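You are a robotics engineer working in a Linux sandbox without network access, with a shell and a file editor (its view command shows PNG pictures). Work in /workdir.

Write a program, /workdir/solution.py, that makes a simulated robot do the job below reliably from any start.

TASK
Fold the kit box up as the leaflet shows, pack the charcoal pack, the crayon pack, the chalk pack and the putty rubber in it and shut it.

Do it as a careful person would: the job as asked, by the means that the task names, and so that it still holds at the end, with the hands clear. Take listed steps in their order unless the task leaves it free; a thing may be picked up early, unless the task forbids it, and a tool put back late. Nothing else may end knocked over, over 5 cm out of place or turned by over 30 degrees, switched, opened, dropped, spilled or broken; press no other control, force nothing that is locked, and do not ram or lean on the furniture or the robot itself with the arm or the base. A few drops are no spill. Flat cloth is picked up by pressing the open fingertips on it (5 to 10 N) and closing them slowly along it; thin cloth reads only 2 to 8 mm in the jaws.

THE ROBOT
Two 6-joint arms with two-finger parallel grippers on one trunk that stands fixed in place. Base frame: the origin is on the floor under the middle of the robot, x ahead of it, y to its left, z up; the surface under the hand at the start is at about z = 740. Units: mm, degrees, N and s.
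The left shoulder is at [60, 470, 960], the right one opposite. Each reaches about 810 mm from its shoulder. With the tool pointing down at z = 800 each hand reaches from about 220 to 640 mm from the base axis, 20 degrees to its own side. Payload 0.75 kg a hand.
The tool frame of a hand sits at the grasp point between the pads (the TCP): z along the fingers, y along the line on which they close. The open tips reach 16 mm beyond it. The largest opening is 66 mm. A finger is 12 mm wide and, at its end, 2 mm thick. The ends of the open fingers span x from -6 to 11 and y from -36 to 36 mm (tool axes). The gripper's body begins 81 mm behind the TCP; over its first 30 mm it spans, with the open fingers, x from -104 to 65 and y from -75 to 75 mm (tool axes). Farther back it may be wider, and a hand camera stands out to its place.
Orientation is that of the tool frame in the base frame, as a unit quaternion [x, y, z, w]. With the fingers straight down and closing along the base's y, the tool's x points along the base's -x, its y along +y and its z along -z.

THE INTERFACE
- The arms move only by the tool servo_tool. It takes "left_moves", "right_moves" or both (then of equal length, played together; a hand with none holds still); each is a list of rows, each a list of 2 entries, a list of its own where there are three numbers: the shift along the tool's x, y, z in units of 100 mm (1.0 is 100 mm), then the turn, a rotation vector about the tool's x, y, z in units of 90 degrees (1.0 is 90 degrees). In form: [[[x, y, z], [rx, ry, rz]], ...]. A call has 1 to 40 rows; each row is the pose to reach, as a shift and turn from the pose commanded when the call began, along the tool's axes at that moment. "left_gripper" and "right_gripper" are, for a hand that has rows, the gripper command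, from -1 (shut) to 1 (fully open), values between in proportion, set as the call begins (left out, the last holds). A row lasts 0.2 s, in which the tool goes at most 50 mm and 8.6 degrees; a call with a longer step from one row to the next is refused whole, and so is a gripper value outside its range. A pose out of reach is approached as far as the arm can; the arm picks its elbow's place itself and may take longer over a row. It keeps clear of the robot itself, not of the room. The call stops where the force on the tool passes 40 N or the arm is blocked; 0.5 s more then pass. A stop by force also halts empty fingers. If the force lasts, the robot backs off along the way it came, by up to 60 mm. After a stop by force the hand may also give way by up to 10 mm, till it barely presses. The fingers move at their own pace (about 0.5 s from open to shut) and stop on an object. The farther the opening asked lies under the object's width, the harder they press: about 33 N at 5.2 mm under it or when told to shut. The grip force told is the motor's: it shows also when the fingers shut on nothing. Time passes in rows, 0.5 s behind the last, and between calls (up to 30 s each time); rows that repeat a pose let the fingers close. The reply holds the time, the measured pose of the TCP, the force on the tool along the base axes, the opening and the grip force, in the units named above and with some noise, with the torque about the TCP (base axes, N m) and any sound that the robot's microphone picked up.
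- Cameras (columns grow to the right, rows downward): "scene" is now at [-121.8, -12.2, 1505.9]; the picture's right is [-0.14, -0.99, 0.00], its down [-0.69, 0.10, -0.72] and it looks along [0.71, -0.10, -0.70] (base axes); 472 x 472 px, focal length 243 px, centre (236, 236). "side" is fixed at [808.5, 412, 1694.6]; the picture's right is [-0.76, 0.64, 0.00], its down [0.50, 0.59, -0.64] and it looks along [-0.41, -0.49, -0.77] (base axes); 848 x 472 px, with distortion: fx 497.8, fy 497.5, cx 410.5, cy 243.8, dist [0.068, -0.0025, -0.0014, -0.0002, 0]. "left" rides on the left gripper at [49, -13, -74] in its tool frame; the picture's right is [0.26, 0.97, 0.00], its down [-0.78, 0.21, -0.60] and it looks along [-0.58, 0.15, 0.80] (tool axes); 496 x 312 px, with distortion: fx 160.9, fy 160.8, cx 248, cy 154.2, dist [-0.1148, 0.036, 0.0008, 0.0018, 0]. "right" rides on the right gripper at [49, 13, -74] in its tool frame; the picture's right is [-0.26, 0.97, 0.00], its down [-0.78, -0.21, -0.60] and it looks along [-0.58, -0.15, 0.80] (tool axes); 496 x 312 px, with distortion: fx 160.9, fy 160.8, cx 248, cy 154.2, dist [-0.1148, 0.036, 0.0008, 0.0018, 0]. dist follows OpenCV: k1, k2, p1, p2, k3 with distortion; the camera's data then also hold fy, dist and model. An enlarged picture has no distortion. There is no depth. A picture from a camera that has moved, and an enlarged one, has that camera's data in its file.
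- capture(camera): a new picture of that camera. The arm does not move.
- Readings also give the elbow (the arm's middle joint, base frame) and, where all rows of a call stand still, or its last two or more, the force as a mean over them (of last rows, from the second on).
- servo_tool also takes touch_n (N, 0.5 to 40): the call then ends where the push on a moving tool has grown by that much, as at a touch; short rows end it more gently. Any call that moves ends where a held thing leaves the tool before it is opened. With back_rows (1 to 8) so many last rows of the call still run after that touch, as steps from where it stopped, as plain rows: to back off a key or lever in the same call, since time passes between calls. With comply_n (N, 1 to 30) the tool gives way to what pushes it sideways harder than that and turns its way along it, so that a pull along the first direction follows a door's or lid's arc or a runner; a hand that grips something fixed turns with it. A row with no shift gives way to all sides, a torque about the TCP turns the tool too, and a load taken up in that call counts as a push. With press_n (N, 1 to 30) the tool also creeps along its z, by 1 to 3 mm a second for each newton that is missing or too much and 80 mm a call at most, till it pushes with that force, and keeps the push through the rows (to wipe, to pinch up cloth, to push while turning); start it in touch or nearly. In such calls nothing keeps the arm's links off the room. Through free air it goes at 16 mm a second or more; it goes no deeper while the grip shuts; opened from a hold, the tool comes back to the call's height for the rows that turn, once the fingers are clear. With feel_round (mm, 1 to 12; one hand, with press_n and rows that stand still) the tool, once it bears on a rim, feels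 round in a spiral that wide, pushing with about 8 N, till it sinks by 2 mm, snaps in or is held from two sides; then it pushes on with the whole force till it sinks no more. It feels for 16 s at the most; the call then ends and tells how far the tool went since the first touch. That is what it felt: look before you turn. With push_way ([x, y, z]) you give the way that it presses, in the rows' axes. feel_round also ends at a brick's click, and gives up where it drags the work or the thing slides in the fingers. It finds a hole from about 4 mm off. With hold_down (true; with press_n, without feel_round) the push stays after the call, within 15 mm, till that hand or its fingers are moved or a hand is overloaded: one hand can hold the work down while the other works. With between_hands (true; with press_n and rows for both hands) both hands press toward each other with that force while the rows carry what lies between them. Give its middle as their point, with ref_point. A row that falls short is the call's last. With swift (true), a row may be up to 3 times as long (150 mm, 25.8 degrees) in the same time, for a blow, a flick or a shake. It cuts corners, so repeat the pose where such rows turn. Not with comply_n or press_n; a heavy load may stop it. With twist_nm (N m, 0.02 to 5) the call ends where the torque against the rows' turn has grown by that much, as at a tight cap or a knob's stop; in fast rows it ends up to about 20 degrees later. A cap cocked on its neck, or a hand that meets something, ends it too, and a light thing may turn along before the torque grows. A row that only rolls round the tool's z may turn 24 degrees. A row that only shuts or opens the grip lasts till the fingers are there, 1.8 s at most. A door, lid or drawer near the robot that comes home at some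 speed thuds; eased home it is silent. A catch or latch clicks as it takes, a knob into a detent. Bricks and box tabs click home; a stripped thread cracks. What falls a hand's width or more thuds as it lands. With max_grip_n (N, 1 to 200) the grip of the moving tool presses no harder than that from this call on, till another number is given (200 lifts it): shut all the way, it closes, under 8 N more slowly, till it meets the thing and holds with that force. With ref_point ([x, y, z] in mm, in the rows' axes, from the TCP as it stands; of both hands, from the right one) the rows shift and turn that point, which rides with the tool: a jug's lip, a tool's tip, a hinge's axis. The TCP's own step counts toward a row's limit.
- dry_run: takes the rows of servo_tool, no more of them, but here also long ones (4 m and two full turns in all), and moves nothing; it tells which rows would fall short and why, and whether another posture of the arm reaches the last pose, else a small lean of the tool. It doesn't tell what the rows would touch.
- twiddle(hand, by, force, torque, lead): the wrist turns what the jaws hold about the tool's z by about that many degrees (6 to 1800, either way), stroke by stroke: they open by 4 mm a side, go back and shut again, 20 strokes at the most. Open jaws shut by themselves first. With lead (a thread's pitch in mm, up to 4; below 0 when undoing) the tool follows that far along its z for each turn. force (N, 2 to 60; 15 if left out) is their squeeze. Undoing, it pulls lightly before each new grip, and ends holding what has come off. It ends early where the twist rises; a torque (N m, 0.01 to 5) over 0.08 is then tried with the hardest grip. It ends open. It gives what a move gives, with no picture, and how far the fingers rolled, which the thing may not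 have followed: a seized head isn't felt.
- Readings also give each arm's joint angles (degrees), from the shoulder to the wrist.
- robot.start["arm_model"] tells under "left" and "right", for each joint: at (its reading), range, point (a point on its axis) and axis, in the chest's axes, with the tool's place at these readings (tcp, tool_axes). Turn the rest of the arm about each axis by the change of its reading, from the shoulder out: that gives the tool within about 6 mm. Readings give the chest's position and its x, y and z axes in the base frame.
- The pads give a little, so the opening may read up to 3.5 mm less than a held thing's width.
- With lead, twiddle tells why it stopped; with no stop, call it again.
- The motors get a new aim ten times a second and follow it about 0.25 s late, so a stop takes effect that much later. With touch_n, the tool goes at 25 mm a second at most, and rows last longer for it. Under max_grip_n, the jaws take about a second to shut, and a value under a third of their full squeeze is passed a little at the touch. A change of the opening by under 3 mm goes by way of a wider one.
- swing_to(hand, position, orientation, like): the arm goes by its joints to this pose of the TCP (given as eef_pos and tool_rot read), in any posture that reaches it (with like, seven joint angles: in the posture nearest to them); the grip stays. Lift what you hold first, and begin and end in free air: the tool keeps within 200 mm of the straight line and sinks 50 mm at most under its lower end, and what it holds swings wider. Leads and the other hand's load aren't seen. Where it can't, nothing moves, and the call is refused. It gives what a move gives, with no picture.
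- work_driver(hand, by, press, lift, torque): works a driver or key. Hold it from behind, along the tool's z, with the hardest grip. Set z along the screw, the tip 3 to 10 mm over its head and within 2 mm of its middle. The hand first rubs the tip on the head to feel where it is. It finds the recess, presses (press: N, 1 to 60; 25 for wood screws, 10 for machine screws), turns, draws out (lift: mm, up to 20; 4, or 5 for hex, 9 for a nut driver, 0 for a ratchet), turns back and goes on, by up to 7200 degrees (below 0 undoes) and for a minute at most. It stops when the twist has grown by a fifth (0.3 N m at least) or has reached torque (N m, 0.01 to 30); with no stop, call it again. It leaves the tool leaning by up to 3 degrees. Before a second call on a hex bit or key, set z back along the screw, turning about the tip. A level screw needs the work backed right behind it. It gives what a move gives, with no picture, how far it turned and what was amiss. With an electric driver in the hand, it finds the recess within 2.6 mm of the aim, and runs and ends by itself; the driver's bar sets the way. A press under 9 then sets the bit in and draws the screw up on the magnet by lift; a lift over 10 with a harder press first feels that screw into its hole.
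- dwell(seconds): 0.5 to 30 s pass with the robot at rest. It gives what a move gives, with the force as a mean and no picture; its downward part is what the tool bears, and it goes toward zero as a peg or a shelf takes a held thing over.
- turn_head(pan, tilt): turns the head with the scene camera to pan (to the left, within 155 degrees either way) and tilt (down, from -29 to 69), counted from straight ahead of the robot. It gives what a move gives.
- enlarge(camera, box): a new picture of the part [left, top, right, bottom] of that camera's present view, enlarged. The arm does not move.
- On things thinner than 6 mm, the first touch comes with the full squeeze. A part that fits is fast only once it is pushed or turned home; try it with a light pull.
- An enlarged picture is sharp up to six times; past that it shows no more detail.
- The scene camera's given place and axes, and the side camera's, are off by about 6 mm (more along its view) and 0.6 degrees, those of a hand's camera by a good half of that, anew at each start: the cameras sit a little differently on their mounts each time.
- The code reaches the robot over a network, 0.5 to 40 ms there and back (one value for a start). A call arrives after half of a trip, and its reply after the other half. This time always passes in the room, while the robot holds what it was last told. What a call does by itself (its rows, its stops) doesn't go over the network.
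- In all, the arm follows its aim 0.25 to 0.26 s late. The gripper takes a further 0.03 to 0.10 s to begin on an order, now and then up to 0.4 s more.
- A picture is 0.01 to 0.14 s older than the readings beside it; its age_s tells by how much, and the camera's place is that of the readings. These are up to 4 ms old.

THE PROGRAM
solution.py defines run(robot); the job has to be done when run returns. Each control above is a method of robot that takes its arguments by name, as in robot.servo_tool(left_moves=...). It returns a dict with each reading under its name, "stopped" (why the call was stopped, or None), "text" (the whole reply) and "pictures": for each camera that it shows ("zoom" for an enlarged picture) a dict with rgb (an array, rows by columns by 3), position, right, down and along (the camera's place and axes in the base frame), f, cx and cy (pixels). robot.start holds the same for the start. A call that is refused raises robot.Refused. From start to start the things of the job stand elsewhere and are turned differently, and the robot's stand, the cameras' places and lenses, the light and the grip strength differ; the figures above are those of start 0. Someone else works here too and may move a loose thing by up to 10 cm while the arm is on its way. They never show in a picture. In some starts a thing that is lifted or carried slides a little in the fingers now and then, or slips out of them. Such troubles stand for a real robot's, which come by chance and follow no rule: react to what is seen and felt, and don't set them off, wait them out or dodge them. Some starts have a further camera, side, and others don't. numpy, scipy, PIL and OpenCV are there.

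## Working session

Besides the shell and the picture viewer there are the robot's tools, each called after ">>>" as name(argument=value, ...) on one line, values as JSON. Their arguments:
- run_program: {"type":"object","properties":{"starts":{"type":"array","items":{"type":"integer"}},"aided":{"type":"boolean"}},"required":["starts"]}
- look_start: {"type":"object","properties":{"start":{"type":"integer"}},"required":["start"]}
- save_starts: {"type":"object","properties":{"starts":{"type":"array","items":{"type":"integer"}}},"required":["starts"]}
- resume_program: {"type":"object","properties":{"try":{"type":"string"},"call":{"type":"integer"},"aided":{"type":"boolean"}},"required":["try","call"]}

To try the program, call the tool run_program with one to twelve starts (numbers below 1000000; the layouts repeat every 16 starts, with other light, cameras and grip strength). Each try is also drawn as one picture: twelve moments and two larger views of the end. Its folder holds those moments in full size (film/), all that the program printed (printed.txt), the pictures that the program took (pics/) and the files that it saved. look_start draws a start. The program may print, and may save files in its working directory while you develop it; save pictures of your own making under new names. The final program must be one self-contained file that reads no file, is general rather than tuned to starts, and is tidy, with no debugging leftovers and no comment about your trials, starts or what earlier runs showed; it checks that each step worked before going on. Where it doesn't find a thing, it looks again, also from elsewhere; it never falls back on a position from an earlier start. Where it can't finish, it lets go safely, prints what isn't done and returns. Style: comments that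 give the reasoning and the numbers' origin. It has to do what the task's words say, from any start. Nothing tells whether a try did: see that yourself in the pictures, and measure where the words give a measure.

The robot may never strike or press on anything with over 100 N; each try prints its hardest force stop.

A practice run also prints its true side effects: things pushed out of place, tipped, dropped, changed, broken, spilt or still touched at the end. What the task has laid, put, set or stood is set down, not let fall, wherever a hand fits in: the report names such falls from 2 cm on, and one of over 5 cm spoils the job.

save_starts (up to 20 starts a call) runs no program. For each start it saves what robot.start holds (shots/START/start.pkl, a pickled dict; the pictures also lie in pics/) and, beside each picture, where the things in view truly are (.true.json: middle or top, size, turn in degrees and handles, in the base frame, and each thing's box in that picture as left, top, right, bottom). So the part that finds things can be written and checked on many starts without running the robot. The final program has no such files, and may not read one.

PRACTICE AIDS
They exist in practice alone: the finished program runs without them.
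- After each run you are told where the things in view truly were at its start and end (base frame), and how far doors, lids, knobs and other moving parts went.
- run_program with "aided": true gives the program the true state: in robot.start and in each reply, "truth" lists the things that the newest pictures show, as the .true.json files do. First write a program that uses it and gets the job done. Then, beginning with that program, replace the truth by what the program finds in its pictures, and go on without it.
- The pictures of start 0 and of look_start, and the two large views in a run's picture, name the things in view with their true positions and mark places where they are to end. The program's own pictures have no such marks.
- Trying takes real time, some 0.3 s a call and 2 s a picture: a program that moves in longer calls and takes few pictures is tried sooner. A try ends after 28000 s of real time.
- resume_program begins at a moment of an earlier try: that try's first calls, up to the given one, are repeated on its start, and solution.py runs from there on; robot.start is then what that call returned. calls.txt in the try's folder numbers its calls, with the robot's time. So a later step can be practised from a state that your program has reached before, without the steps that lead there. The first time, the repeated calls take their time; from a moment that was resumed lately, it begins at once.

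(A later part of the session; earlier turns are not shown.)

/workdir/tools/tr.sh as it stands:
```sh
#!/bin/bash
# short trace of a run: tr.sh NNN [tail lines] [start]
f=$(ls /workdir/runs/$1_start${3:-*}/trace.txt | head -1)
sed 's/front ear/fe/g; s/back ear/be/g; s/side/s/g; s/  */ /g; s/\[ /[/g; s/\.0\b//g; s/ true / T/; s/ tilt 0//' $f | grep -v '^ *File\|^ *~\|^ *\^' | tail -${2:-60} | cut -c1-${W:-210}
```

>>> run_program(starts=[433,434,435,436,437,438,439,440,442,446,447,448], aided=true)

```text
start 433: the program ran to its end; ended at 2609 s after 1473 calls; force stops 1, the hardest at 40 N; side effects: none; picture: runs/078_start433/film.png
truly, at the start (base frame, mm): kit box middle [429.0, 60.0, 741.0], turned 165.0 degrees; charcoal pack middle [541.0, 477.0, 749.0], turned 56.0 degrees; kit box inside top [428.0, 58.0, 743.0], turned 165.0 degrees; crayon pack middle [349.0, 317.0, 748.0], turned 73.0 degrees; chalk pack middle [408.0, -410.0, 750.0], turned -133.0 degrees; putty rubber middle [597.0, -128.0, 749.0], turned -60.0 degrees; kit box right front ear middle [343.0, 215.0, 741.0], turned to -0.0 degrees (shut 90.0, open 0.0); kit box front wall middle [462.0, 184.0, 741.0], turned to -0.0 degrees (shut 90.0, open 0.0); kit box wall top middle [470.0, 213.0, 741.0], turned to -0.0 degrees (shut 90.0, open 0.0); kit box right side middle [310.0, 92.0, 741.0], turned to 0.0 degrees (shut 90.0, open 0.0); kit box inner wall middle [477.0, 241.0, 741.0], turned to -0.0 degrees (shut 90.0, open 0.0); kit box back wall middle [395.0, -64.0, 741.0], turned to -0.0 degrees (shut 90.0, open 0.0); kit box lid middle [363.0, -183.0, 741.0], turned to 0.0 degrees (shut 90.0, open 0.0); kit box right back ear middle [277.0, -31.0, 741.0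], turned to 0.0 degrees (shut 90.0, open 0.0); kit box right lid wing middle [253.0, -157.0, 741.0], turned to 0.0 degrees (shut 90.0, open 0.0); kit box left lid wing middle [471.0, -215.0, 741.0], turned to 0.0 degrees (shut 90.0, open 0.0)
truly, at the end (base frame, mm): kit box middle [412.0, 31.0, 741.0], turned -179.0 degrees; charcoal pack middle [405.0, 74.0, 752.0], turned 0.0 degrees; kit box inside top [412.0, 29.0, 743.0], turned -179.0 degrees; crayon pack middle [398.0, 14.0, 751.0], turned 2.0 degrees; chalk pack middle [444.0, -42.0, 753.0], turned 3.0 degrees; putty rubber middle [368.0, -42.0, 752.0], turned -89.0 degrees; kit box lid flap middle [415.0, -116.0, 974.0], turned to 76.1 degrees (shut 90.0, open 0.0)
truly, parts that move: kit box right front ear turns from 90 (shut) to 0 (open) degrees: -0 at the start, -45.4 to 151 on the way, 89.6 at the end; kit box front wall turns from 90 (shut) to 0 (open) degrees: -0 at the start, -0.2 to 90.9 on the way, 89.5 at the end; kit box wall top turns from 90 (shut) to 0 (open) degrees: -0 at the start, -0 to 97.8 on the way, 88.3 at the end; kit box right side turns from 90 (shut) to 0 (open) degrees: 0 at the start, 0 to 151.1 on the way, 91.1 at the end; kit box inner wall turns from 90 (shut) to 0 (open) degrees: -0 at the start, -0 to 111 on the way, 90.9 at the end; kit box back wall turns from 90 (shut) to 0 (open) degrees: -0 at the start, -0.7 to 90.5 on the way, 38.4 at the end; kit box lid turns from 90 (shut) to 0 (open) degrees: 0 at the start, -3.4 to 82.2 on the way, 44.2 at the end; kit box right back ear turns from 90 (shut) to 0 (open) degrees: 0 at the start, -45.3 to 150 on the way, 87.6 at the end

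start 434: the program ran to its end; ended at 1604 s after 794 calls; force stops 0; side effects: none; picture: runs/078_start434/film.png
truly, at the start (base frame, mm): kit box middle [378.0, 162.0, 741.0], turned 173.0 degrees; charcoal pack middle [260.0, 472.0, 749.0], turned -53.0 degrees; kit box inside top [377.0, 161.0, 743.0], turned 173.0 degrees; crayon pack middle [495.0, 479.0, 748.0], turned 158.0 degrees; chalk pack middle [435.0, -280.0, 750.0], turned 89.0 degrees; putty rubber middle [557.0, -20.0, 749.0], turned 165.0 degrees; kit box back wall middle [361.0, 35.0, 741.0], turned to -0.0 degrees (shut 90.0, open 0.0); kit box lid middle [345.0, -87.0, 741.0], turned to 0.0 degrees (shut 90.0, open 0.0); kit box inner wall middle [402.0, 348.0, 741.0], turned to 0.0 degrees (shut 90.0, open 0.0); kit box right back ear middle [239.0, 52.0, 741.0], turned to 0.0 degrees (shut 90.0, open 0.0); kit box wall top middle [398.0, 319.0, 741.0], turned to -0.0 degrees (shut 90.0, open 0.0); kit box right lid wing middle [232.0, -76.0, 741.0], turned to 0.0 degrees (shut 90.0, open 0.0); kit box left back ear middle [483.0, 20.0, 741.0], turned to 0.0 degrees (shut 90.0, open 0.0); kit box left lid wing middle [456.0, -105.0, 741.0], turned to 0.0 degrees (shut 90.0, open 0.0); kit box front wall middle [394.0, 290.0, 741.0], turned to -0.0 degrees (shut 90.0, open 0.0); kit box right front ear middle [272.0, 305.0, 741.0], turned to -0.0 degrees (shut 90.0, open 0.0)
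truly, at the end (base frame, mm): kit box middle [401.0, 37.0, 741.0], turned -180.0 degrees; charcoal pack middle [399.0, 84.0, 752.0], turned -180.0 degrees; kit box inside top [401.0, 35.0, 743.0], turned -180.0 degrees; crayon pack middle [386.0, 25.0, 751.0], turned -179.0 degrees; chalk pack middle [432.0, -37.0, 753.0], turned 2.0 degrees; putty rubber middle [356.0, -37.0, 752.0], turned -90.0 degrees
truly, parts that move: kit box back wall turns from 90 (shut) to 0 (open) degrees: -0 at the start, -0.6 to 90.5 on the way, 87.6 at the end; kit box lid turns from 90 (shut) to 0 (open) degrees: 0 at the start, -3.5 to 91.6 on the way, 91.4 at the end; kit box inner wall turns from 90 (shut) to 0 (open) degrees: 0 at the start, 0 to 111.1 on the way, 88.7 at the end; kit box right back ear turns from 90 (shut) to 0 (open) degrees: 0 at the start, -60.7 to 152.9 on the way, 89.5 at the end; kit box wall top turns from 90 (shut) to 0 (open) degrees: -0 at the start, -0.4 to 98.5 on the way, 90.5 at the end; kit box right lid wing turns from 90 (shut) to 0 (open) degrees: 0 at the start, 0 to 168.8 on the way, 96.9 at the end; kit box left back ear turns from 90 (shut) to 0 (open) degrees: 0 at the start, -75 to 147.8 on the way, 89.5 at the end; kit box left lid wing turns from 90 (shut) to 0 (open) degrees: 0 at the start, 0 to 172 on the way, 101 at the end

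start 435: the program ran to its end; ended at 1689 s after 856 calls; force stops 2, the hardest at 40 N; side effects: none; picture: runs/078_start435/film.png
truly, at the start (base frame, mm): kit box middle [463.0, 29.0, 741.0], turned 12.0 degrees; charcoal pack middle [487.0, 541.0, 749.0], turned -103.0 degrees; kit box inside top [463.0, 31.0, 743.0], turned 12.0 degrees; crayon pack middle [621.0, 513.0, 748.0], turned 96.0 degrees; chalk pack middle [477.0, -360.0, 750.0], turned 108.0 degrees; putty rubber middle [284.0, -278.0, 749.0], turned 82.0 degrees; kit box left side middle [343.0, 3.0, 741.0], turned to 0.0 degrees (shut 90.0, open 0.0); kit box left front ear middle [369.0, -121.0, 741.0], turned to -0.0 degrees (shut 90.0, open 0.0); kit box left back ear middle [316.0, 128.0, 741.0], turned to 0.0 degrees (shut 90.0, open 0.0); kit box front wall middle [490.0, -96.0, 741.0], turned to -0.0 degrees (shut 90.0, open 0.0); kit box wall top middle [496.0, -126.0, 741.0], turned to -0.0 degrees (shut 90.0, open 0.0); kit box inner wall middle [502.0, -154.0, 741.0], turned to 0.0 degrees (shut 90.0, open 0.0); kit box back wall middle [436.0, 155.0, 741.0], turned to -0.0 degrees (shut 90.0, open 0.0); kit box left lid wing middle [300.0, 255.0, 741.0], turned to 0.0 degrees (shut 90.0, open 0.0); kit box lid middle [411.0, 275.0, 741.0], turned to 0.0 degrees (shut 90.0, open 0.0); kit box lid flap middle [386.0, 391.0, 741.0], turned to 0.0 degrees (shut 90.0, open 0.0)
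truly, at the end (base frame, mm): kit box middle [409.0, -33.0, 741.0], turned -1.0 degrees; charcoal pack middle [406.0, 29.0, 752.0], turned 177.0 degrees; crayon pack middle [395.0, -18.0, 751.0], turned -4.0 degrees; putty rubber middle [363.0, -72.0, 752.0], turned 89.0 degrees
truly, parts that move: kit box left side turns from 90 (shut) to 0 (open) degrees: 0 at the start, 0 to 155.2 on the way, 89.4 at the end; kit box left front ear turns from 90 (shut) to 0 (open) degrees: -0 at the start, -59.9 to 148.7 on the way, 89.6 at the end; kit box left back ear turns from 90 (shut) to 0 (open) degrees: 0 at the start, -59.9 to 148.3 on the way, 89.4 at the end; kit box front wall turns from 90 (shut) to 0 (open) degrees: -0 at the start, -0.2 to 90.5 on the way, 89.5 at the end; kit box wall top turns from 90 (shut) to 0 (open) degrees: -0 at the start, -0 to 97.9 on the way, 91.4 at the end; kit box inner wall turns from 90 (shut) to 0 (open) degrees: 0 at the start, 0 to 111.5 on the way, 87.8 at the end; kit box back wall turns from 90 (shut) to 0 (open) degrees: -0 at the start, -0.2 to 90.5 on the way, 87.5 at the end; kit box left lid wing turns from 90 (shut) to 0 (open) degrees: 0 at the start, 0 to 153.6 on the way, 90 at the end

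start 436: the program ran to its end; ended at 2686 s after 1394 calls; force stops 1, the hardest at 42 N; side effects: none; picture: runs/078_start436/film.png
truly, at the start (base frame, mm): kit box middle [412.0, 35.0, 741.0], turned -165.0 degrees; charcoal pack middle [512.0, 430.0, 749.0], turned -65.0 degrees; kit box inside top [413.0, 33.0, 743.0], turned -165.0 degrees; crayon pack middle [650.0, 365.0, 748.0], turned 138.0 degrees; chalk pack middle [631.0, -557.0, 750.0], turned 45.0 degrees; putty rubber middle [500.0, -499.0, 749.0], turned 42.0 degrees; kit box right lid wing middle [371.0, -241.0, 741.0], turned to 0.0 degrees (shut 90.0, open 0.0); kit box lid middle [479.0, -207.0, 741.0], turned to 0.0 degrees (shut 90.0, open 0.0); kit box right back ear middle [328.0, -121.0, 741.0], turned to 0.0 degrees (shut 90.0, open 0.0); kit box back wall middle [447.0, -89.0, 741.0], turned to -0.0 degrees (shut 90.0, open 0.0); kit box lid flap middle [511.0, -322.0, 741.0], turned to 0.0 degrees (shut 90.0, open 0.0); kit box left lid wing middle [589.0, -181.0, 741.0], turned to 0.0 degrees (shut 90.0, open 0.0); kit box left back ear middle [565.0, -55.0, 741.0], turned to 0.0 degrees (shut 90.0, open 0.0); kit box right side middle [294.0, 2.0, 741.0], turned to 0.0 degrees (shut 90.0, open 0.0); kit box right front ear middle [260.0, 125.0, 741.0], turned to -0.0 degrees (shut 90.0, open 0.0); kit box front wall middle [378.0, 158.0, 741.0], turned to -0.0 degrees (shut 90.0, open 0.0)
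truly, at the end (base frame, mm): kit box middle [391.0, 340.0, 741.0], turned -137.0 degrees; charcoal pack middle [352.0, 379.0, 752.0], turned -137.0 degrees; kit box inside top [392.0, 339.0, 743.0], turned -137.0 degrees; crayon pack middle [391.0, 324.0, 751.0], turned -137.0 degrees; chalk pack middle [462.0, 306.0, 753.0], turned 44.0 degrees; putty rubber middle [408.0, 259.0, 752.0], turned 133.0 degrees; kit box wall top middle [323.0, 412.0, 795.0], turned to 89.3 degrees (shut 90.0, open 0.0); kit box left front ear middle [372.0, 458.0, 768.0], turned to 89.6 degrees (shut 90.0, open 0.0); kit box front wall middle [321.0, 414.0, 768.0], turned to 89.5 degrees (shut 90.0, open 0.0); kit box inner wall middle [326.0, 409.0, 769.0], turned to 90.0 degrees (shut 90.0, open 0.0); kit box right front ear middle [274.0, 366.0, 768.0], turned to 89.6 degrees (shut 90.0, open 0.0); kit box left side middle [461.0, 407.0, 768.0], turned to 90.2 degrees (shut 90.0, open 0.0); kit box lid flap middle [474.0, 252.0, 976.0], turned to 76.1 degrees (shut 90.0, open 0.0); kit box left lid wing middle [538.0, 313.0, 878.0], turned to 99.9 degrees (shut 90.0, open 0.0); kit box right side middle [321.0, 274.0, 768.0], turned to 90.1 degrees (shut 90.0, open 0.0); kit box lid middle [488.0, 237.0, 874.0], turned to 46.8 degrees (shut 90.0, open 0.0)
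truly, parts that move: kit box right lid wing turns from 90 (shut) to 0 (open) degrees: 0 at the start, 0 to 160.8 on the way, 92.2 at the end; kit box lid turns from 90 (shut) to 0 (open) degrees: 0 at the start, -3.5 to 81.8 on the way, 46.8 at the end; kit box right back ear turns from 90 (shut) to 0 (open) degrees: 0 at the start, -64.9 to 150 on the way, 86.8 at the end; kit box back wall turns from 90 (shut) to 0 (open) degrees: -0 at the start, -0.2 to 90.5 on the way, 42.4 at the end; kit box lid flap turns from 90 (shut) to 0 (open) degrees: 0 at the start, 0 to 130.2 on the way, 76.1 at the end; kit box left lid wing turns from 90 (shut) to 0 (open) degrees: 0 at the start, 0 to 170.8 on the way, 99.9 at the end; kit box left back ear turns from 90 (shut) to 0 (open) degrees: 0 at the start, -75.4 to 146.7 on the way, 86.8 at the end; kit box right side turns from 90 (shut) to 0 (open) degrees: 0 at the start, 0 to 156.7 on the way, 90.1 at the end

start 437: the program ran to its end; ended at 2019 s after 997 calls; force stops 2, the hardest at 40 N; side effects: none; picture: runs/078_start437/film.png
truly, at the start (base frame, mm): kit box middle [416.0, 188.0, 741.0], turned 151.0 degrees; charcoal pack middle [418.0, 579.0, 749.0], turned 127.0 degrees; kit box inside top [415.0, 187.0, 743.0], turned 151.0 degrees; crayon pack middle [333.0, 430.0, 748.0], turned -155.0 degrees; chalk pack middle [442.0, -405.0, 750.0], turned -169.0 degrees; putty rubber middle [396.0, -217.0, 749.0], turned -33.0 degrees; kit box lid middle [293.0, -31.0, 741.0], turned to 0.0 degrees (shut 90.0, open 0.0); kit box back wall middle [353.0, 76.0, 741.0], turned to -0.0 degrees (shut 90.0, open 0.0); kit box right lid wing middle [193.0, 21.0, 741.0], turned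 to 0.0 degrees (shut 90.0, open 0.0); kit box left lid wing middle [390.0, -89.0, 741.0], turned to 0.0 degrees (shut 90.0, open 0.0); kit box lid flap middle [235.0, -135.0, 741.0], turned to 0.0 degrees (shut 90.0, open 0.0); kit box right back ear middle [246.0, 137.0, 741.0], turned to 0.0 degrees (shut 90.0, open 0.0); kit box right front ear middle [370.0, 359.0, 741.0], turned to -0.0 degrees (shut 90.0, open 0.0); kit box left back ear middle [461.0, 17.0, 741.0], turned to 0.0 degrees (shut 90.0, open 0.0); kit box right side middle [308.0, 248.0, 741.0], turned to 0.0 degrees (shut 90.0, open 0.0); kit box front wall middle [478.0, 300.0, 741.0], turned to -0.0 degrees (shut 90.0, open 0.0)
truly, at the end (base frame, mm): kit box middle [413.0, 53.0, 741.0], turned -180.0 degrees; charcoal pack middle [411.0, 99.0, 752.0], turned 1.0 degrees; kit box inside top [413.0, 51.0, 743.0], turned -180.0 degrees; crayon pack middle [403.0, 44.0, 751.0], turned 178.0 degrees; chalk pack middle [444.0, -6.0, 753.0], turned -175.0 degrees; putty rubber middle [367.0, -6.0, 752.0], turned -88.0 degrees
truly, parts that move: kit box lid turns from 90 (shut) to 0 (open) degrees: 0 at the start, -3.5 to 77.9 on the way, 41.4 at the end; kit box back wall turns from 90 (shut) to 0 (open) degrees: -0 at the start, -3.3 to 90.5 on the way, 44.6 at the end; kit box right lid wing turns from 90 (shut) to 0 (open) degrees: 0 at the start, 0 to 163.7 on the way, 96.4 at the end; kit box left lid wing turns from 90 (shut) to 0 (open) degrees: 0 at the start, 0 to 172 on the way, 89.1 at the end; kit box lid flap turns from 90 (shut) to 0 (open) degrees: 0 at the start, 0 to 139.7 on the way, 81 at the end; kit box right back ear turns from 90 (shut) to 0 (open) degrees: 0 at the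 start, -78.8 to 152.2 on the way, 86.9 at the end; kit box right front ear turns from 90 (shut) to 0 (open) degrees: -0 at the start, -78.8 to 145 on the way, 89.6 at the end; kit box left back ear turns from 90 (shut) to 0 (open) degrees: 0 at the start, -64.4 to 147.2 on the way, 87 at the end

start 438: the program ran to its end; ended at 2671 s after 1391 calls; force stops 3, the hardest at 44 N; side effects: none; picture: runs/078_start438/film.png
truly, at the start (base frame, mm): kit box middle [377.0, 61.0, 741.0], turned 176.0 degrees; charcoal pack middle [265.0, 505.0, 749.0], turned 141.0 degrees; kit box inside top [377.0, 59.0, 743.0], turned 176.0 degrees; crayon pack middle [601.0, 361.0, 748.0], turned -72.0 degrees; chalk pack middle [523.0, -375.0, 750.0], turned -121.0 degrees; putty rubber middle [437.0, -392.0, 749.0], turned -117.0 degrees; kit box lid middle [362.0, -190.0, 741.0], turned to 0.0 degrees (shut 90.0, open 0.0); kit box back wall middle [369.0, -67.0, 741.0], turned to -0.0 degrees (shut 90.0, open 0.0); kit box front wall middle [385.0, 189.0, 741.0], turned to -0.0 degrees (shut 90.0, open 0.0); kit box wall top middle [387.0, 218.0, 741.0], turned to -0.0 degrees (shut 90.0, open 0.0); kit box right lid wing middle [249.0, -187.0, 741.0], turned to 0.0 degrees (shut 90.0, open 0.0); kit box inner wall middle [389.0, 248.0, 741.0], turned to 0.0 degrees (shut 90.0, open 0.0); kit box right back ear middle [247.0, -59.0, 741.0], turned to 0.0 degrees (shut 90.0, open 0.0); kit box right front ear middle [262.0, 195.0, 741.0], turned to -0.0 degrees (shut 90.0, open 0.0); kit box left lid wing middle [474.0, -201.0, 741.0], turned to 0.0 degrees (shut 90.0, open 0.0); kit box left front ear middle [508.0, 180.0, 741.0], turned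 to -0.0 degrees (shut 90.0, open 0.0)
truly, at the end (base frame, mm): kit box middle [582.0, 289.0, 741.0], turned 147.0 degrees; charcoal pack middle [614.0, 335.0, 752.0], turned 146.0 degrees; kit box inside top [581.0, 287.0, 743.0], turned 147.0 degrees; crayon pack middle [578.0, 296.0, 751.0], turned 143.0 degrees; chalk pack middle [583.0, 229.0, 753.0], turned 160.0 degrees; putty rubber middle [521.0, 277.0, 752.0], turned -127.0 degrees; kit box right side middle [502.0, 341.0, 768.0], turned to 91.4 degrees (shut 90.0, open 0.0); kit box right lid wing middle [418.0, 200.0, 857.0], turned to 96.6 degrees (shut 90.0, open 0.0); kit box right front ear middle [580.0, 408.0, 767.0], turned to 89.6 degrees (shut 90.0, open 0.0); kit box right back ear middle [472.0, 241.0, 767.0], turned to 86.4 degrees (shut 90.0, open 0.0)
truly, parts that move: kit box lid turns from 90 (shut) to 0 (open) degrees: 0 at the start, -3.4 to 110.2 on the way, 57 at the end; kit box back wall turns from 90 (shut) to 0 (open) degrees: -0 at the start, -0.2 to 90.5 on the way, 14.9 at the end; kit box front wall turns from 90 (shut) to 0 (open) degrees: -0 at the start, -0.9 to 90.8 on the way, 89.5 at the end; kit box wall top turns from 90 (shut) to 0 (open) degrees: -0 at the start, -0 to 98.2 on the way, 88.8 at the end; kit box right lid wing turns from 90 (shut) to 0 (open) degrees: 0 at the start, 0 to 163.9 on the way, 96.6 at the end; kit box inner wall turns from 90 (shut) to 0 (open) degrees: 0 at the start, 0 to 111.2 on the way, 90.4 at the end; kit box right back ear turns from 90 (shut) to 0 (open) degrees: 0 at the start, -70 to 150.4 on the way, 86.4 at the end; kit box right front ear turns from 90 (shut) to 0 (open) degrees: -0 at the start, -70.1 to 151 on the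 way, 89.6 at the end

start 439: the program ran to its end; ended at 2645 s after 1408 calls; force stops 0; side effects: none; picture: runs/078_start439/film.png
truly, at the start (base frame, mm): kit box middle [398.0, 74.0, 741.0], turned 174.0 degrees; charcoal pack middle [249.0, 456.0, 749.0], turned -74.0 degrees; kit box inside top [398.0, 72.0, 743.0], turned 174.0 degrees; crayon pack middle [678.0, 278.0, 748.0], turned -144.0 degrees; chalk pack middle [302.0, -467.0, 750.0], turned 17.0 degrees; putty rubber middle [252.0, -346.0, 749.0], turned -3.0 degrees; kit box lid middle [372.0, -176.0, 741.0], turned to 0.0 degrees (shut 90.0, open 0.0); kit box left lid wing middle [485.0, -191.0, 741.0], turned to 0.0 degrees (shut 90.0, open 0.0); kit box back wall middle [385.0, -54.0, 741.0], turned to -0.0 degrees (shut 90.0, open 0.0); kit box right side middle [276.0, 87.0, 741.0], turned to 0.0 degrees (shut 90.0, open 0.0); kit box right lid wing middle [260.0, -168.0, 741.0], turned to 0.0 degrees (shut 90.0, open 0.0); kit box lid flap middle [360.0, -294.0, 741.0], turned to 0.0 degrees (shut 90.0, open 0.0); kit box right front ear middle [289.0, 213.0, 741.0], turned to -0.0 degrees (shut 90.0, open 0.0); kit box front wall middle [411.0, 202.0, 741.0], turned to -0.0 degrees (shut 90.0, open 0.0); kit box left back ear middle [507.0, -65.0, 741.0], turned to 0.0 degrees (shut 90.0, open 0.0); kit box wall top middle [414.0, 231.0, 741.0], turned to -0.0 degrees (shut 90.0, open 0.0)
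truly, at the end (base frame, mm): kit box middle [508.0, 180.0, 741.0], turned 153.0 degrees; charcoal pack middle [524.0, 216.0, 752.0], turned 155.0 degrees; kit box inside top [507.0, 179.0, 743.0], turned 153.0 degrees; crayon pack middle [491.0, 169.0, 751.0], turned 156.0 degrees; chalk pack middle [504.0, 102.0, 753.0], turned 155.0 degrees; putty rubber middle [435.0, 133.0, 752.0], turned 61.0 degrees; kit box right front ear middle [492.0, 298.0, 768.0], turned to 89.6 degrees (shut 90.0, open 0.0); kit box right side middle [422.0, 224.0, 768.0], turned to 89.7 degrees (shut 90.0, open 0.0)
truly, parts that move: kit box lid turns from 90 (shut) to 0 (open) degrees: 0 at the start, -3.3 to 76 on the way, 33.7 at the end; kit box left lid wing turns from 90 (shut) to 0 (open) degrees: 0 at the start, 0 to 172 on the way, 101.9 at the end; kit box back wall turns from 90 (shut) to 0 (open) degrees: -0 at the start, -0.1 to 90.5 on the way, 0 at the end; kit box right side turns from 90 (shut) to 0 (open) degrees: 0 at the start, 0 to 150.5 on the way, 89.7 at the end; kit box right lid wing turns from 90 (shut) to 0 (open) degrees: 0 at the start, 0 to 172 on the way, 102.6 at the end; kit box lid flap turns from 90 (shut) to 0 (open) degrees: 0 at the start, 0 to 132.7 on the way, 78.2 at the end; kit box right front ear turns from 90 (shut) to 0 (open) degrees: -0 at the start, -43 to 148.9 on the way, 89.6 at the end; kit box front wall turns from 90 (shut) to 0 (open) degrees: -0 at the start, -1.6 to 90.8 on the way, 89.5 at the end

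start 440: the program ran to its end; ended at 2609 s after 1370 calls; force stops 2, the hardest at 40 N; side effects: none; picture: runs/078_start440/film.png
truly, at the start (base frame, mm): kit box middle [393.0, 0.0, 741.0], turned -160.0 degrees; charcoal pack middle [400.0, 347.0, 749.0], turned 90.0 degrees; kit box inside top [394.0, -2.0, 743.0], turned -160.0 degrees; crayon pack middle [542.0, 307.0, 748.0], turned 141.0 degrees; chalk pack middle [425.0, -513.0, 750.0], turned 53.0 degrees; putty rubber middle [280.0, -447.0, 749.0], turned 94.0 degrees; kit box right back ear middle [323.0, -163.0, 741.0], turned to 0.0 degrees (shut 90.0, open 0.0); kit box back wall middle [438.0, -120.0, 741.0], turned to -0.0 degrees (shut 90.0, open 0.0); kit box right lid wing middle [377.0, -279.0, 741.0], turned to 0.0 degrees (shut 90.0, open 0.0); kit box lid middle [481.0, -236.0, 741.0], turned to 0.0 degrees (shut 90.0, open 0.0); kit box front wall middle [348.0, 120.0, 741.0], turned to -0.0 degrees (shut 90.0, open 0.0); kit box wall top middle [338.0, 148.0, 741.0], turned to -0.0 degrees (shut 90.0, open 0.0); kit box right side middle [278.0, -43.0, 741.0], turned to 0.0 degrees (shut 90.0, open 0.0); kit box inner wall middle [328.0, 175.0, 741.0], turned to 0.0 degrees (shut 90.0, open 0.0); kit box right front ear middle [233.0, 76.0, 741.0], turned to -0.0 degrees (shut 90.0, open 0.0); kit box left back ear middle [553.0, -77.0, 741.0], turned to 0.0 degrees (shut 90.0, open 0.0)
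truly, at the end (base frame, mm): kit box middle [378.0, 282.0, 741.0], turned 168.0 degrees; charcoal pack middle [392.0, 331.0, 752.0], turned -14.0 degrees; kit box inside top [377.0, 280.0, 743.0], turned 168.0 degrees; crayon pack middle [359.0, 271.0, 751.0], turned -12.0 degrees; chalk pack middle [402.0, 211.0, 753.0], turned 169.0 degrees; putty rubber middle [319.0, 229.0, 752.0], turned 79.0 degrees; kit box right front ear middle [334.0, 392.0, 768.0], turned to 89.6 degrees (shut 90.0, open 0.0); kit box wall top middle [399.0, 378.0, 795.0], turned to 89.9 degrees (shut 90.0, open 0.0); kit box front wall middle [400.0, 381.0, 768.0], turned to 89.5 degrees (shut 90.0, open 0.0); kit box inner wall middle [398.0, 374.0, 768.0], turned to 89.3 degrees (shut 90.0, open 0.0); kit box right side middle [284.0, 302.0, 768.0], turned to 90.7 degrees (shut 90.0, open 0.0); kit box left front ear middle [464.0, 364.0, 768.0], turned to 89.6 degrees (shut 90.0, open 0.0); kit box right lid wing middle [251.0, 153.0, 871.0], turned to 78.7 degrees (shut 90.0, open 0.0); kit box left side middle [472.0, 261.0, 768.0], turned to 90.0 degrees (shut 90.0, open 0.0); kit box right back ear middle [291.0, 199.0, 768.0], turned to 87.2 degrees (shut 90.0, open 0.0); kit box lid flap middle [340.0, 110.0, 965.0], turned to 80.3 degrees (shut 90.0, open 0.0)
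truly, parts that move: kit box right back ear turns from 90 (shut) to 0 (open) degrees: 0 at the start, -34.9 to 151.4 on the way, 87.2 at the end; kit box back wall turns from 90 (shut) to 0 (open) degrees: -0 at the start, -0.2 to 90.5 on the way, 31 at the end; kit box right lid wing turns from 90 (shut) to 0 (open) degrees: 0 at the start, 0 to 164.7 on the way, 78.7 at the end; kit box lid turns from 90 (shut) to 0 (open) degrees: 0 at the start, -3.5 to 81.3 on the way, 44.3 at the end; kit box front wall turns from 90 (shut) to 0 (open) degrees: -0 at the start, -1.9 to 90.5 on the way, 89.5 at the end; kit box wall top turns from 90 (shut) to 0 (open) degrees: -0 at the start, -1.3 to 97.8 on the way, 89.9 at the end; kit box right side turns from 90 (shut) to 0 (open) degrees: 0 at the start, 0 to 148.4 on the way, 90.7 at the end; kit box inner wall turns from 90 (shut) to 0 (open) degrees: 0 at the start, 0 to 111.2 on the way, 89.3 at the end

start 442: the program ran to its end; ended at 2623 s after 1333 calls; force stops 1, the hardest at 40 N; side effects: none; picture: runs/078_start442/film.png
truly, at the start (base frame, mm): kit box middle [420.0, 89.0, 741.0], turned 162.0 degrees; charcoal pack middle [320.0, 415.0, 749.0], turned 95.0 degrees; kit box inside top [420.0, 88.0, 743.0], turned 162.0 degrees; crayon pack middle [467.0, 417.0, 748.0], turned 105.0 degrees; chalk pack middle [437.0, -372.0, 750.0], turned -15.0 degrees; putty rubber middle [661.0, -302.0, 749.0], turned 65.0 degrees; kit box inner wall middle [477.0, 268.0, 741.0], turned to -0.0 degrees (shut 90.0, open 0.0); kit box wall top middle [468.0, 240.0, 741.0], turned to -0.0 degrees (shut 90.0, open 0.0); kit box right front ear middle [341.0, 248.0, 741.0], turned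 to -0.0 degrees (shut 90.0, open 0.0); kit box front wall middle [459.0, 212.0, 741.0], turned to -0.0 degrees (shut 90.0, open 0.0); kit box lid middle [345.0, -150.0, 741.0], turned to 0.0 degrees (shut 90.0, open 0.0); kit box back wall middle [382.0, -33.0, 741.0], turned to -0.0 degrees (shut 90.0, open 0.0); kit box right lid wing middle [236.0, -120.0, 741.0], turned to 0.0 degrees (shut 90.0, open 0.0); kit box left lid wing middle [451.0, -188.0, 741.0], turned to 0.0 degrees (shut 90.0, open 0.0); kit box right back ear middle [265.0, 5.0, 741.0], turned to 0.0 degrees (shut 90.0, open 0.0); kit box lid flap middle [309.0, -263.0, 741.0], turned to 0.0 degrees (shut 90.0, open 0.0)
truly, at the end (base frame, mm): kit box middle [352.0, 158.0, 741.0], turned -166.0 degrees; charcoal pack middle [345.0, 198.0, 752.0], turned 13.0 degrees; kit box inside top [352.0, 156.0, 743.0], turned -166.0 degrees; crayon pack middle [341.0, 147.0, 751.0], turned 15.0 degrees; chalk pack middle [393.0, 107.0, 753.0], turned 20.0 degrees; putty rubber middle [322.0, 90.0, 752.0], turned 106.0 degrees; kit box wall top middle [327.0, 254.0, 794.0], turned to 90.7 degrees (shut 90.0, open 0.0); kit box front wall middle [327.0, 257.0, 768.0], turned to 89.5 degrees (shut 90.0, open 0.0); kit box left front ear middle [393.0, 270.0, 768.0], turned to 89.6 degrees (shut 90.0, open 0.0); kit box inner wall middle [328.0, 250.0, 768.0], turned to 88.6 degrees (shut 90.0, open 0.0); kit box right front ear middle [262.0, 237.0, 768.0], turned to 89.6 degrees (shut 90.0, open 0.0)
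truly, parts that move: kit box inner wall turns from 90 (shut) to 0 (open) degrees: -0 at the start, -0 to 110.8 on the way, 88.6 at the end; kit box wall top turns from 90 (shut) to 0 (open) degrees: -0 at the start, -0 to 97.5 on the way, 90.7 at the end; kit box right front ear turns from 90 (shut) to 0 (open) degrees: -0 at the start, -36.3 to 150.5 on the way, 89.6 at the end; kit box front wall turns from 90 (shut) to 0 (open) degrees: -0 at the start, -1.7 to 91 on the way, 89.5 at the end; kit box lid turns from 90 (shut) to 0 (open) degrees: 0 at the start, -3.5 to 39.5 on the way, 16 at the end; kit box back wall turns from 90 (shut) to 0 (open) degrees: -0 at the start, -0.2 to 90.8 on the way, 29.2 at the end; kit box right lid wing turns from 90 (shut) to 0 (open) degrees: 0 at the start, 0 to 165 on the way, 97.6 at the end; kit box left lid wing turns from 90 (shut) to 0 (open) degrees: 0 at the start, 0 to 165.5 on the way, 80.6 at the end

start 446: the program ran to its end; ended at 2620 s after 1351 calls; force stops 1, the hardest at 41 N; side effects: none; picture: runs/078_start446/film.png
truly, at the start (base frame, mm): kit box middle [289.0, 89.0, 741.0], turned -172.0 degrees; charcoal pack middle [420.0, 333.0, 749.0], turned 113.0 degrees; kit box inside top [290.0, 87.0, 743.0], turned -172.0 degrees; crayon pack middle [588.0, 266.0, 748.0], turned 69.0 degrees; chalk pack middle [471.0, -418.0, 750.0], turned -138.0 degrees; putty rubber middle [308.0, -384.0, 749.0], turned 37.0 degrees; kit box left lid wing middle [437.0, -148.0, 741.0], turned to 0.0 degrees (shut 90.0, open 0.0); kit box lid middle [325.0, -160.0, 741.0], turned to 0.0 degrees (shut 90.0, open 0.0); kit box lid flap middle [341.0, -277.0, 741.0], turned to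 0.0 degrees (shut 90.0, open 0.0); kit box back wall middle [307.0, -38.0, 741.0], turned to -0.0 degrees (shut 90.0, open 0.0); kit box left back ear middle [429.0, -20.0, 741.0], turned to 0.0 degrees (shut 90.0, open 0.0); kit box right lid wing middle [213.0, -179.0, 741.0], turned to 0.0 degrees (shut 90.0, open 0.0); kit box right back ear middle [185.0, -55.0, 741.0], turned to 0.0 degrees (shut 90.0, open 0.0); kit box front wall middle [271.0, 216.0, 741.0], turned to -0.0 degrees (shut 90.0, open 0.0); kit box wall top middle [267.0, 245.0, 741.0], turned to -0.0 degrees (shut 90.0, open 0.0); box leaflet middle [677.0, -33.0, 873.0], turned -96.0 degrees
truly, at the end (base frame, mm): kit box middle [390.0, 270.0, 741.0], turned 174.0 degrees; charcoal pack middle [399.0, 310.0, 752.0], turned 172.0 degrees; kit box inside top [390.0, 268.0, 743.0], turned 174.0 degrees; crayon pack middle [374.0, 262.0, 751.0], turned -7.0 degrees; chalk pack middle [417.0, 199.0, 753.0], turned 175.0 degrees; putty rubber middle [339.0, 212.0, 752.0], turned 85.0 degrees; kit box right front ear middle [335.0, 375.0, 767.0], turned to 89.6 degrees (shut 90.0, open 0.0); kit box wall top middle [401.0, 368.0, 795.0], turned to 90.2 degrees (shut 90.0, open 0.0); kit box front wall middle [401.0, 371.0, 768.0], turned to 89.5 degrees (shut 90.0, open 0.0); kit box inner wall middle [400.0, 364.0, 768.0], turned to 89.0 degrees (shut 90.0, open 0.0); kit box left front ear middle [467.0, 360.0, 767.0], turned to 89.6 degrees (shut 90.0, open 0.0); kit box right side middle [295.0, 280.0, 768.0], turned to 91.4 degrees (shut 90.0, open 0.0); kit box left side middle [486.0, 259.0, 768.0], turned to 91.4 degrees (shut 90.0, open 0.0); kit box right back ear middle [313.0, 177.0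, 767.0], turned to 86.3 degrees (shut 90.0, open 0.0)
truly, parts that move: kit box left lid wing turns from 90 (shut) to 0 (open) degrees: 0 at the start, 0 to 172 on the way, 102.2 at the end; kit box lid turns from 90 (shut) to 0 (open) degrees: 0 at the start, -3.3 to 81.8 on the way, 30.5 at the end; kit box lid flap turns from 90 (shut) to 0 (open) degrees: 0 at the start, 0 to 134.1 on the way, 63.3 at the end; kit box back wall turns from 90 (shut) to 0 (open) degrees: -0 at the start, -0.3 to 90.5 on the way, 3.4 at the end; kit box left back ear turns from 90 (shut) to 0 (open) degrees: 0 at the start, -71.1 to 149 on the way, 86.2 at the end; kit box right lid wing turns from 90 (shut) to 0 (open) degrees: 0 at the start, 0 to 172 on the way, 92.7 at the end; kit box right back ear turns from 90 (shut) to 0 (open) degrees: 0 at the start, -73.3 to 149.2 on the way, 86.3 at the end; kit box front wall turns from 90 (shut) to 0 (open) degrees: -0 at the start, -0.9 to 90.5 on the way, 89.5 at the end

start 447: the program ran to its end; ended at 2014 s after 1052 calls; force stops 7, the hardest at 45 N; side effects: none; picture: runs/078_start447/film.png
truly, at the start (base frame, mm): kit box middle [326.0, 1.0, 741.0], turned -157.0 degrees; charcoal pack middle [565.0, 436.0, 749.0], turned 178.0 degrees; kit box inside top [327.0, 0.0, 743.0], turned -157.0 degrees; crayon pack middle [408.0, 352.0, 748.0], turned -4.0 degrees; chalk pack middle [343.0, -496.0, 750.0], turned -168.0 degrees; putty rubber middle [572.0, -407.0, 749.0], turned 71.0 degrees; kit box back wall middle [377.0, -117.0, 741.0], turned to -0.0 degrees (shut 90.0, open 0.0); kit box lid middle [425.0, -230.0, 741.0], turned to 0.0 degrees (shut 90.0, open 0.0); kit box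 front wall middle [276.0, 119.0, 741.0], turned to -0.0 degrees (shut 90.0, open 0.0); kit box left front ear middle [390.0, 167.0, 741.0], turned to -0.0 degrees (shut 90.0, open 0.0); kit box wall top middle [265.0, 147.0, 741.0], turned to -0.0 degrees (shut 90.0, open 0.0); kit box right back ear middle [263.0, -164.0, 741.0], turned to 0.0 degrees (shut 90.0, open 0.0); kit box right lid wing middle [322.0, -278.0, 741.0], turned to 0.0 degrees (shut 90.0, open 0.0); kit box inner wall middle [253.0, 174.0, 741.0], turned to 0.0 degrees (shut 90.0, open 0.0); kit box left back ear middle [489.0, -68.0, 741.0], turned to 0.0 degrees (shut 90.0, open 0.0); kit box left side middle [440.0, 49.0, 741.0], turned to 0.0 degrees (shut 90.0, open 0.0)
truly, at the end (base frame, mm): kit box middle [429.0, 22.0, 741.0], turned 157.0 degrees; charcoal pack middle [565.0, 436.0, 749.0], turned 178.0 degrees; kit box inside top [428.0, 20.0, 743.0], turned 157.0 degrees; crayon pack middle [380.0, 438.0, 748.0], turned -1.0 degrees; chalk pack middle [343.0, -496.0, 750.0], turned -168.0 degrees; putty rubber middle [572.0, -407.0, 749.0], turned 71.0 degrees; kit box lid flap middle [287.0, -320.0, 742.0], turned to 0.1 degrees (shut 90.0, open 0.0); kit box left lid wing middle [435.0, -257.0, 742.0], turned to 0.3 degrees (shut 90.0, open 0.0); kit box lid middle [332.0, -210.0, 742.0], turned to -0.2 degrees (shut 90.0, open 0.0)
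truly, parts that move: kit box back wall turns from 90 (shut) to 0 (open) degrees: -0 at the start, -0.8 to 7.8 on the way, 0.1 at the end; kit box lid turns from 90 (shut) to 0 (open) degrees: 0 at the start, -0.2 to 0.6 on the way, -0.2 at the end; kit box front wall turns from 90 (shut) to 0 (open) degrees: -0 at the start, -0.2 to 90.5 on the way, 51.8 at the end; kit box left front ear turns from 90 (shut) to 0 (open) degrees: -0 at the start, -73.7 to 145.9 on the way, 88.3 at the end; kit box wall top turns from 90 (shut) to 0 (open) degrees: -0 at the start, -0.2 to 98.1 on the way, 40.2 at the end; kit box right back ear turns from 90 (shut) to 0 (open) degrees: 0 at the start, -77.5 to 151.8 on the way, 83.6 at the end; kit box right lid wing turns from 90 (shut) to 0 (open) degrees: 0 at the start, 0 to 0.3 on the way, 0.3 at the end; kit box inner wall turns from 90 (shut) to 0 (open) degrees: 0 at the start, -0.1 to 117 on the way, 68 at the end

start 448: the program ran to its end; ended at 2643 s after 1395 calls; force stops 0; side effects: none; picture: runs/078_start448/film.png
truly, at the start (base frame, mm): kit box middle [452.0, -152.0, 741.0], turned -159.0 degrees; charcoal pack middle [364.0, 344.0, 749.0], turned 132.0 degrees; kit box inside top [452.0, -154.0, 743.0], turned -159.0 degrees; crayon pack middle [479.0, 149.0, 748.0], turned 43.0 degrees; chalk pack middle [350.0, -507.0, 750.0], turned 50.0 degrees; putty rubber middle [405.0, -616.0, 749.0], turned -128.0 degrees; kit box inner wall middle [386.0, 24.0, 741.0], turned to 0.0 degrees (shut 90.0, open 0.0); kit box wall top middle [396.0, -4.0, 741.0], turned to -0.0 degrees (shut 90.0, open 0.0); kit box right lid wing middle [435.0, -430.0, 741.0], turned to 0.0 degrees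 (shut 90.0, open 0.0); kit box right back ear middle [381.0, -315.0, 741.0], turned to 0.0 degrees (shut 90.0, open 0.0); kit box front wall middle [407.0, -32.0, 741.0], turned to -0.0 degrees (shut 90.0, open 0.0); kit box right front ear middle [292.0, -76.0, 741.0], turned to -0.0 degrees (shut 90.0, open 0.0); kit box lid middle [540.0, -387.0, 741.0], turned to 0.0 degrees (shut 90.0, open 0.0); kit box left front ear middle [522.0, 11.0, 741.0], turned to -0.0 degrees (shut 90.0, open 0.0); kit box back wall middle [497.0, -272.0, 741.0], turned to -0.0 degrees (shut 90.0, open 0.0); kit box right side middle [336.0, -195.0, 741.0], turned to 0.0 degrees (shut 90.0, open 0.0)
truly, at the end (base frame, mm): kit box middle [397.0, 113.0, 741.0], turned 178.0 degrees; charcoal pack middle [399.0, 160.0, 752.0], turned 178.0 degrees; kit box inside top [397.0, 111.0, 743.0], turned 178.0 degrees; crayon pack middle [380.0, 105.0, 751.0], turned 0.0 degrees; chalk pack middle [427.0, 53.0, 753.0], turned -177.0 degrees; putty rubber middle [350.0, 55.0, 752.0], turned -89.0 degrees; kit box lid flap middle [385.0, -203.0, 861.0], turned to 74.2 degrees (shut 90.0, open 0.0); kit box right front ear middle [334.0, 214.0, 768.0], turned to 89.6 degrees (shut 90.0, open 0.0); kit box wall top middle [401.0, 211.0, 794.0], turned to 90.9 degrees (shut 90.0, open 0.0); kit box front wall middle [401.0, 214.0, 768.0], turned to 89.5 degrees (shut 90.0, open 0.0); kit box inner wall middle [401.0, 207.0, 768.0], turned to 88.3 degrees (shut 90.0, open 0.0)
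truly, parts that move: kit box inner wall turns from 90 (shut) to 0 (open) degrees: 0 at the start, -0.3 to 110.7 on the way, 88.3 at the end; kit box wall top turns from 90 (shut) to 0 (open) degrees: -0 at the start, -0.1 to 98.2 on the way, 90.9 at the end; kit box right lid wing turns from 90 (shut) to 0 (open) degrees: 0 at the start, 0 to 157.1 on the way, 92.4 at the end; kit box right back ear turns from 90 (shut) to 0 (open) degrees: 0 at the start, -50.7 to 151.6 on the way, 86.8 at the end; kit box front wall turns from 90 (shut) to 0 (open) degrees: -0 at the start, -0.2 to 90.5 on the way, 89.5 at the end; kit box right front ear turns from 90 (shut) to 0 (open) degrees: -0 at the start, -50.8 to 153.1 on the way, 89.6 at the end; kit box lid turns from 90 (shut) to 0 (open) degrees: 0 at the start, -3.3 to 81.4 on the way, 29 at the end; kit box left front ear turns from 90 (shut) to 0 (open) degrees: -0 at the start, -71.9 to 153.4 on the way, 89.6 at the end
```

```bash
cd /workdir && for s in 433 436 437 438; do echo "##### $s"; grep -h 'pick\|ABORT\|tow to' runs/078_start$s/printed.txt runs/078_start$s/trace.txt | head -5; W=170 tools/tr.sh 078 2000 $s | grep '^==\|Trouble\|NoPlan\|NoWay\|not done\|Not done' | awk '/lift the lid/{f=1} f' | head -60; done
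```

```text
##### 433
pick 15
tow to [436.   54.6] 184
ABORTING SHUT
tow to [414.  25.] 180
== 851 t=1693 real=2029 lift the lid
== 875 t=1741 real=2074 shut the lid
== 918 t=1818 real=2172 shut the lid again
== 935 t=1848 real=2209 shut the lid again
== 974 t=1910 real=2281 shut the lid again
== 991 t=1938 real=2311 shut the lid again
== 1074 t=2065 real=2445 shut the lid again
== 1157 t=2204 real=2589 shut the lid again
== 1170 t=2235 real=2626 shut the lid again
== 1183 t=2265 real=2663 shut the lid again
== 1197 t=2294 real=2705 shut the lid again
== 1211 t=2325 real=2745 shut the lid again
== 1225 t=2360 real=2790 shut the lid again
== 1240 t=2392 real=2824 shut the lid again
== 1255 t=2423 real=2863 shut the lid
Not done: shut the lid, and what comes after that.
== 1473 t=2609 real=3062 end
##### 436
pick 23
ABORTING SHUT
tow to [404.  25.] -180
== 782 t=1567 real=1794 lift the lid
== 806 t=1614 real=1844 shut the lid
== 862 t=1716 real=1983 shut the lid again
== 963 t=1916 real=2169 shut the lid again
== 1001 t=1991 real=2255 shut the lid again
== 1038 t=2057 real=2326 shut the lid again
== 1079 t=2124 real=2388 shut the lid again
== 1116 t=2189 real=2458 shut the lid again
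== 1153 t=2247 real=2520 shut the lid
== 1169 t=2272 real=2542 shut the lid again
== 1218 t=2357 real=2625 shut the lid again
== 1248 t=2422 real=2700 shut the lid again
== 1287 t=2488 real=2778 shut the lid again
Not done: shut the lid again, and what comes after that.
== 1394 t=2686 real=2970 end
##### 437
pick 1
ABORTING SHUT
== 889 t=1823 real=2115 lift the lid
== 912 t=1869 real=2176 shut the lid
== 955 t=1946 real=2264 shut the lid again
== 997 t=2019 real=2331 end
##### 438
pick 3
tow to [422.2  57.9] 186
ABORTING SHUT
== 860 t=1713 real=2035 lift the lid
== 884 t=1761 real=2079 shut the lid
== 957 t=1889 real=2237 shut the lid again
== 997 t=1964 real=2308 shut the lid again
== 1103 t=2162 real=2491 shut the lid again
== 1222 t=2372 real=2696 shut the lid
== 1284 t=2492 real=2813 shut the lid
== 1349 t=2612 real=2915 shut the lid
Not done: shut the lid, and what comes after that.
== 1391 t=2671 real=2983 end
```

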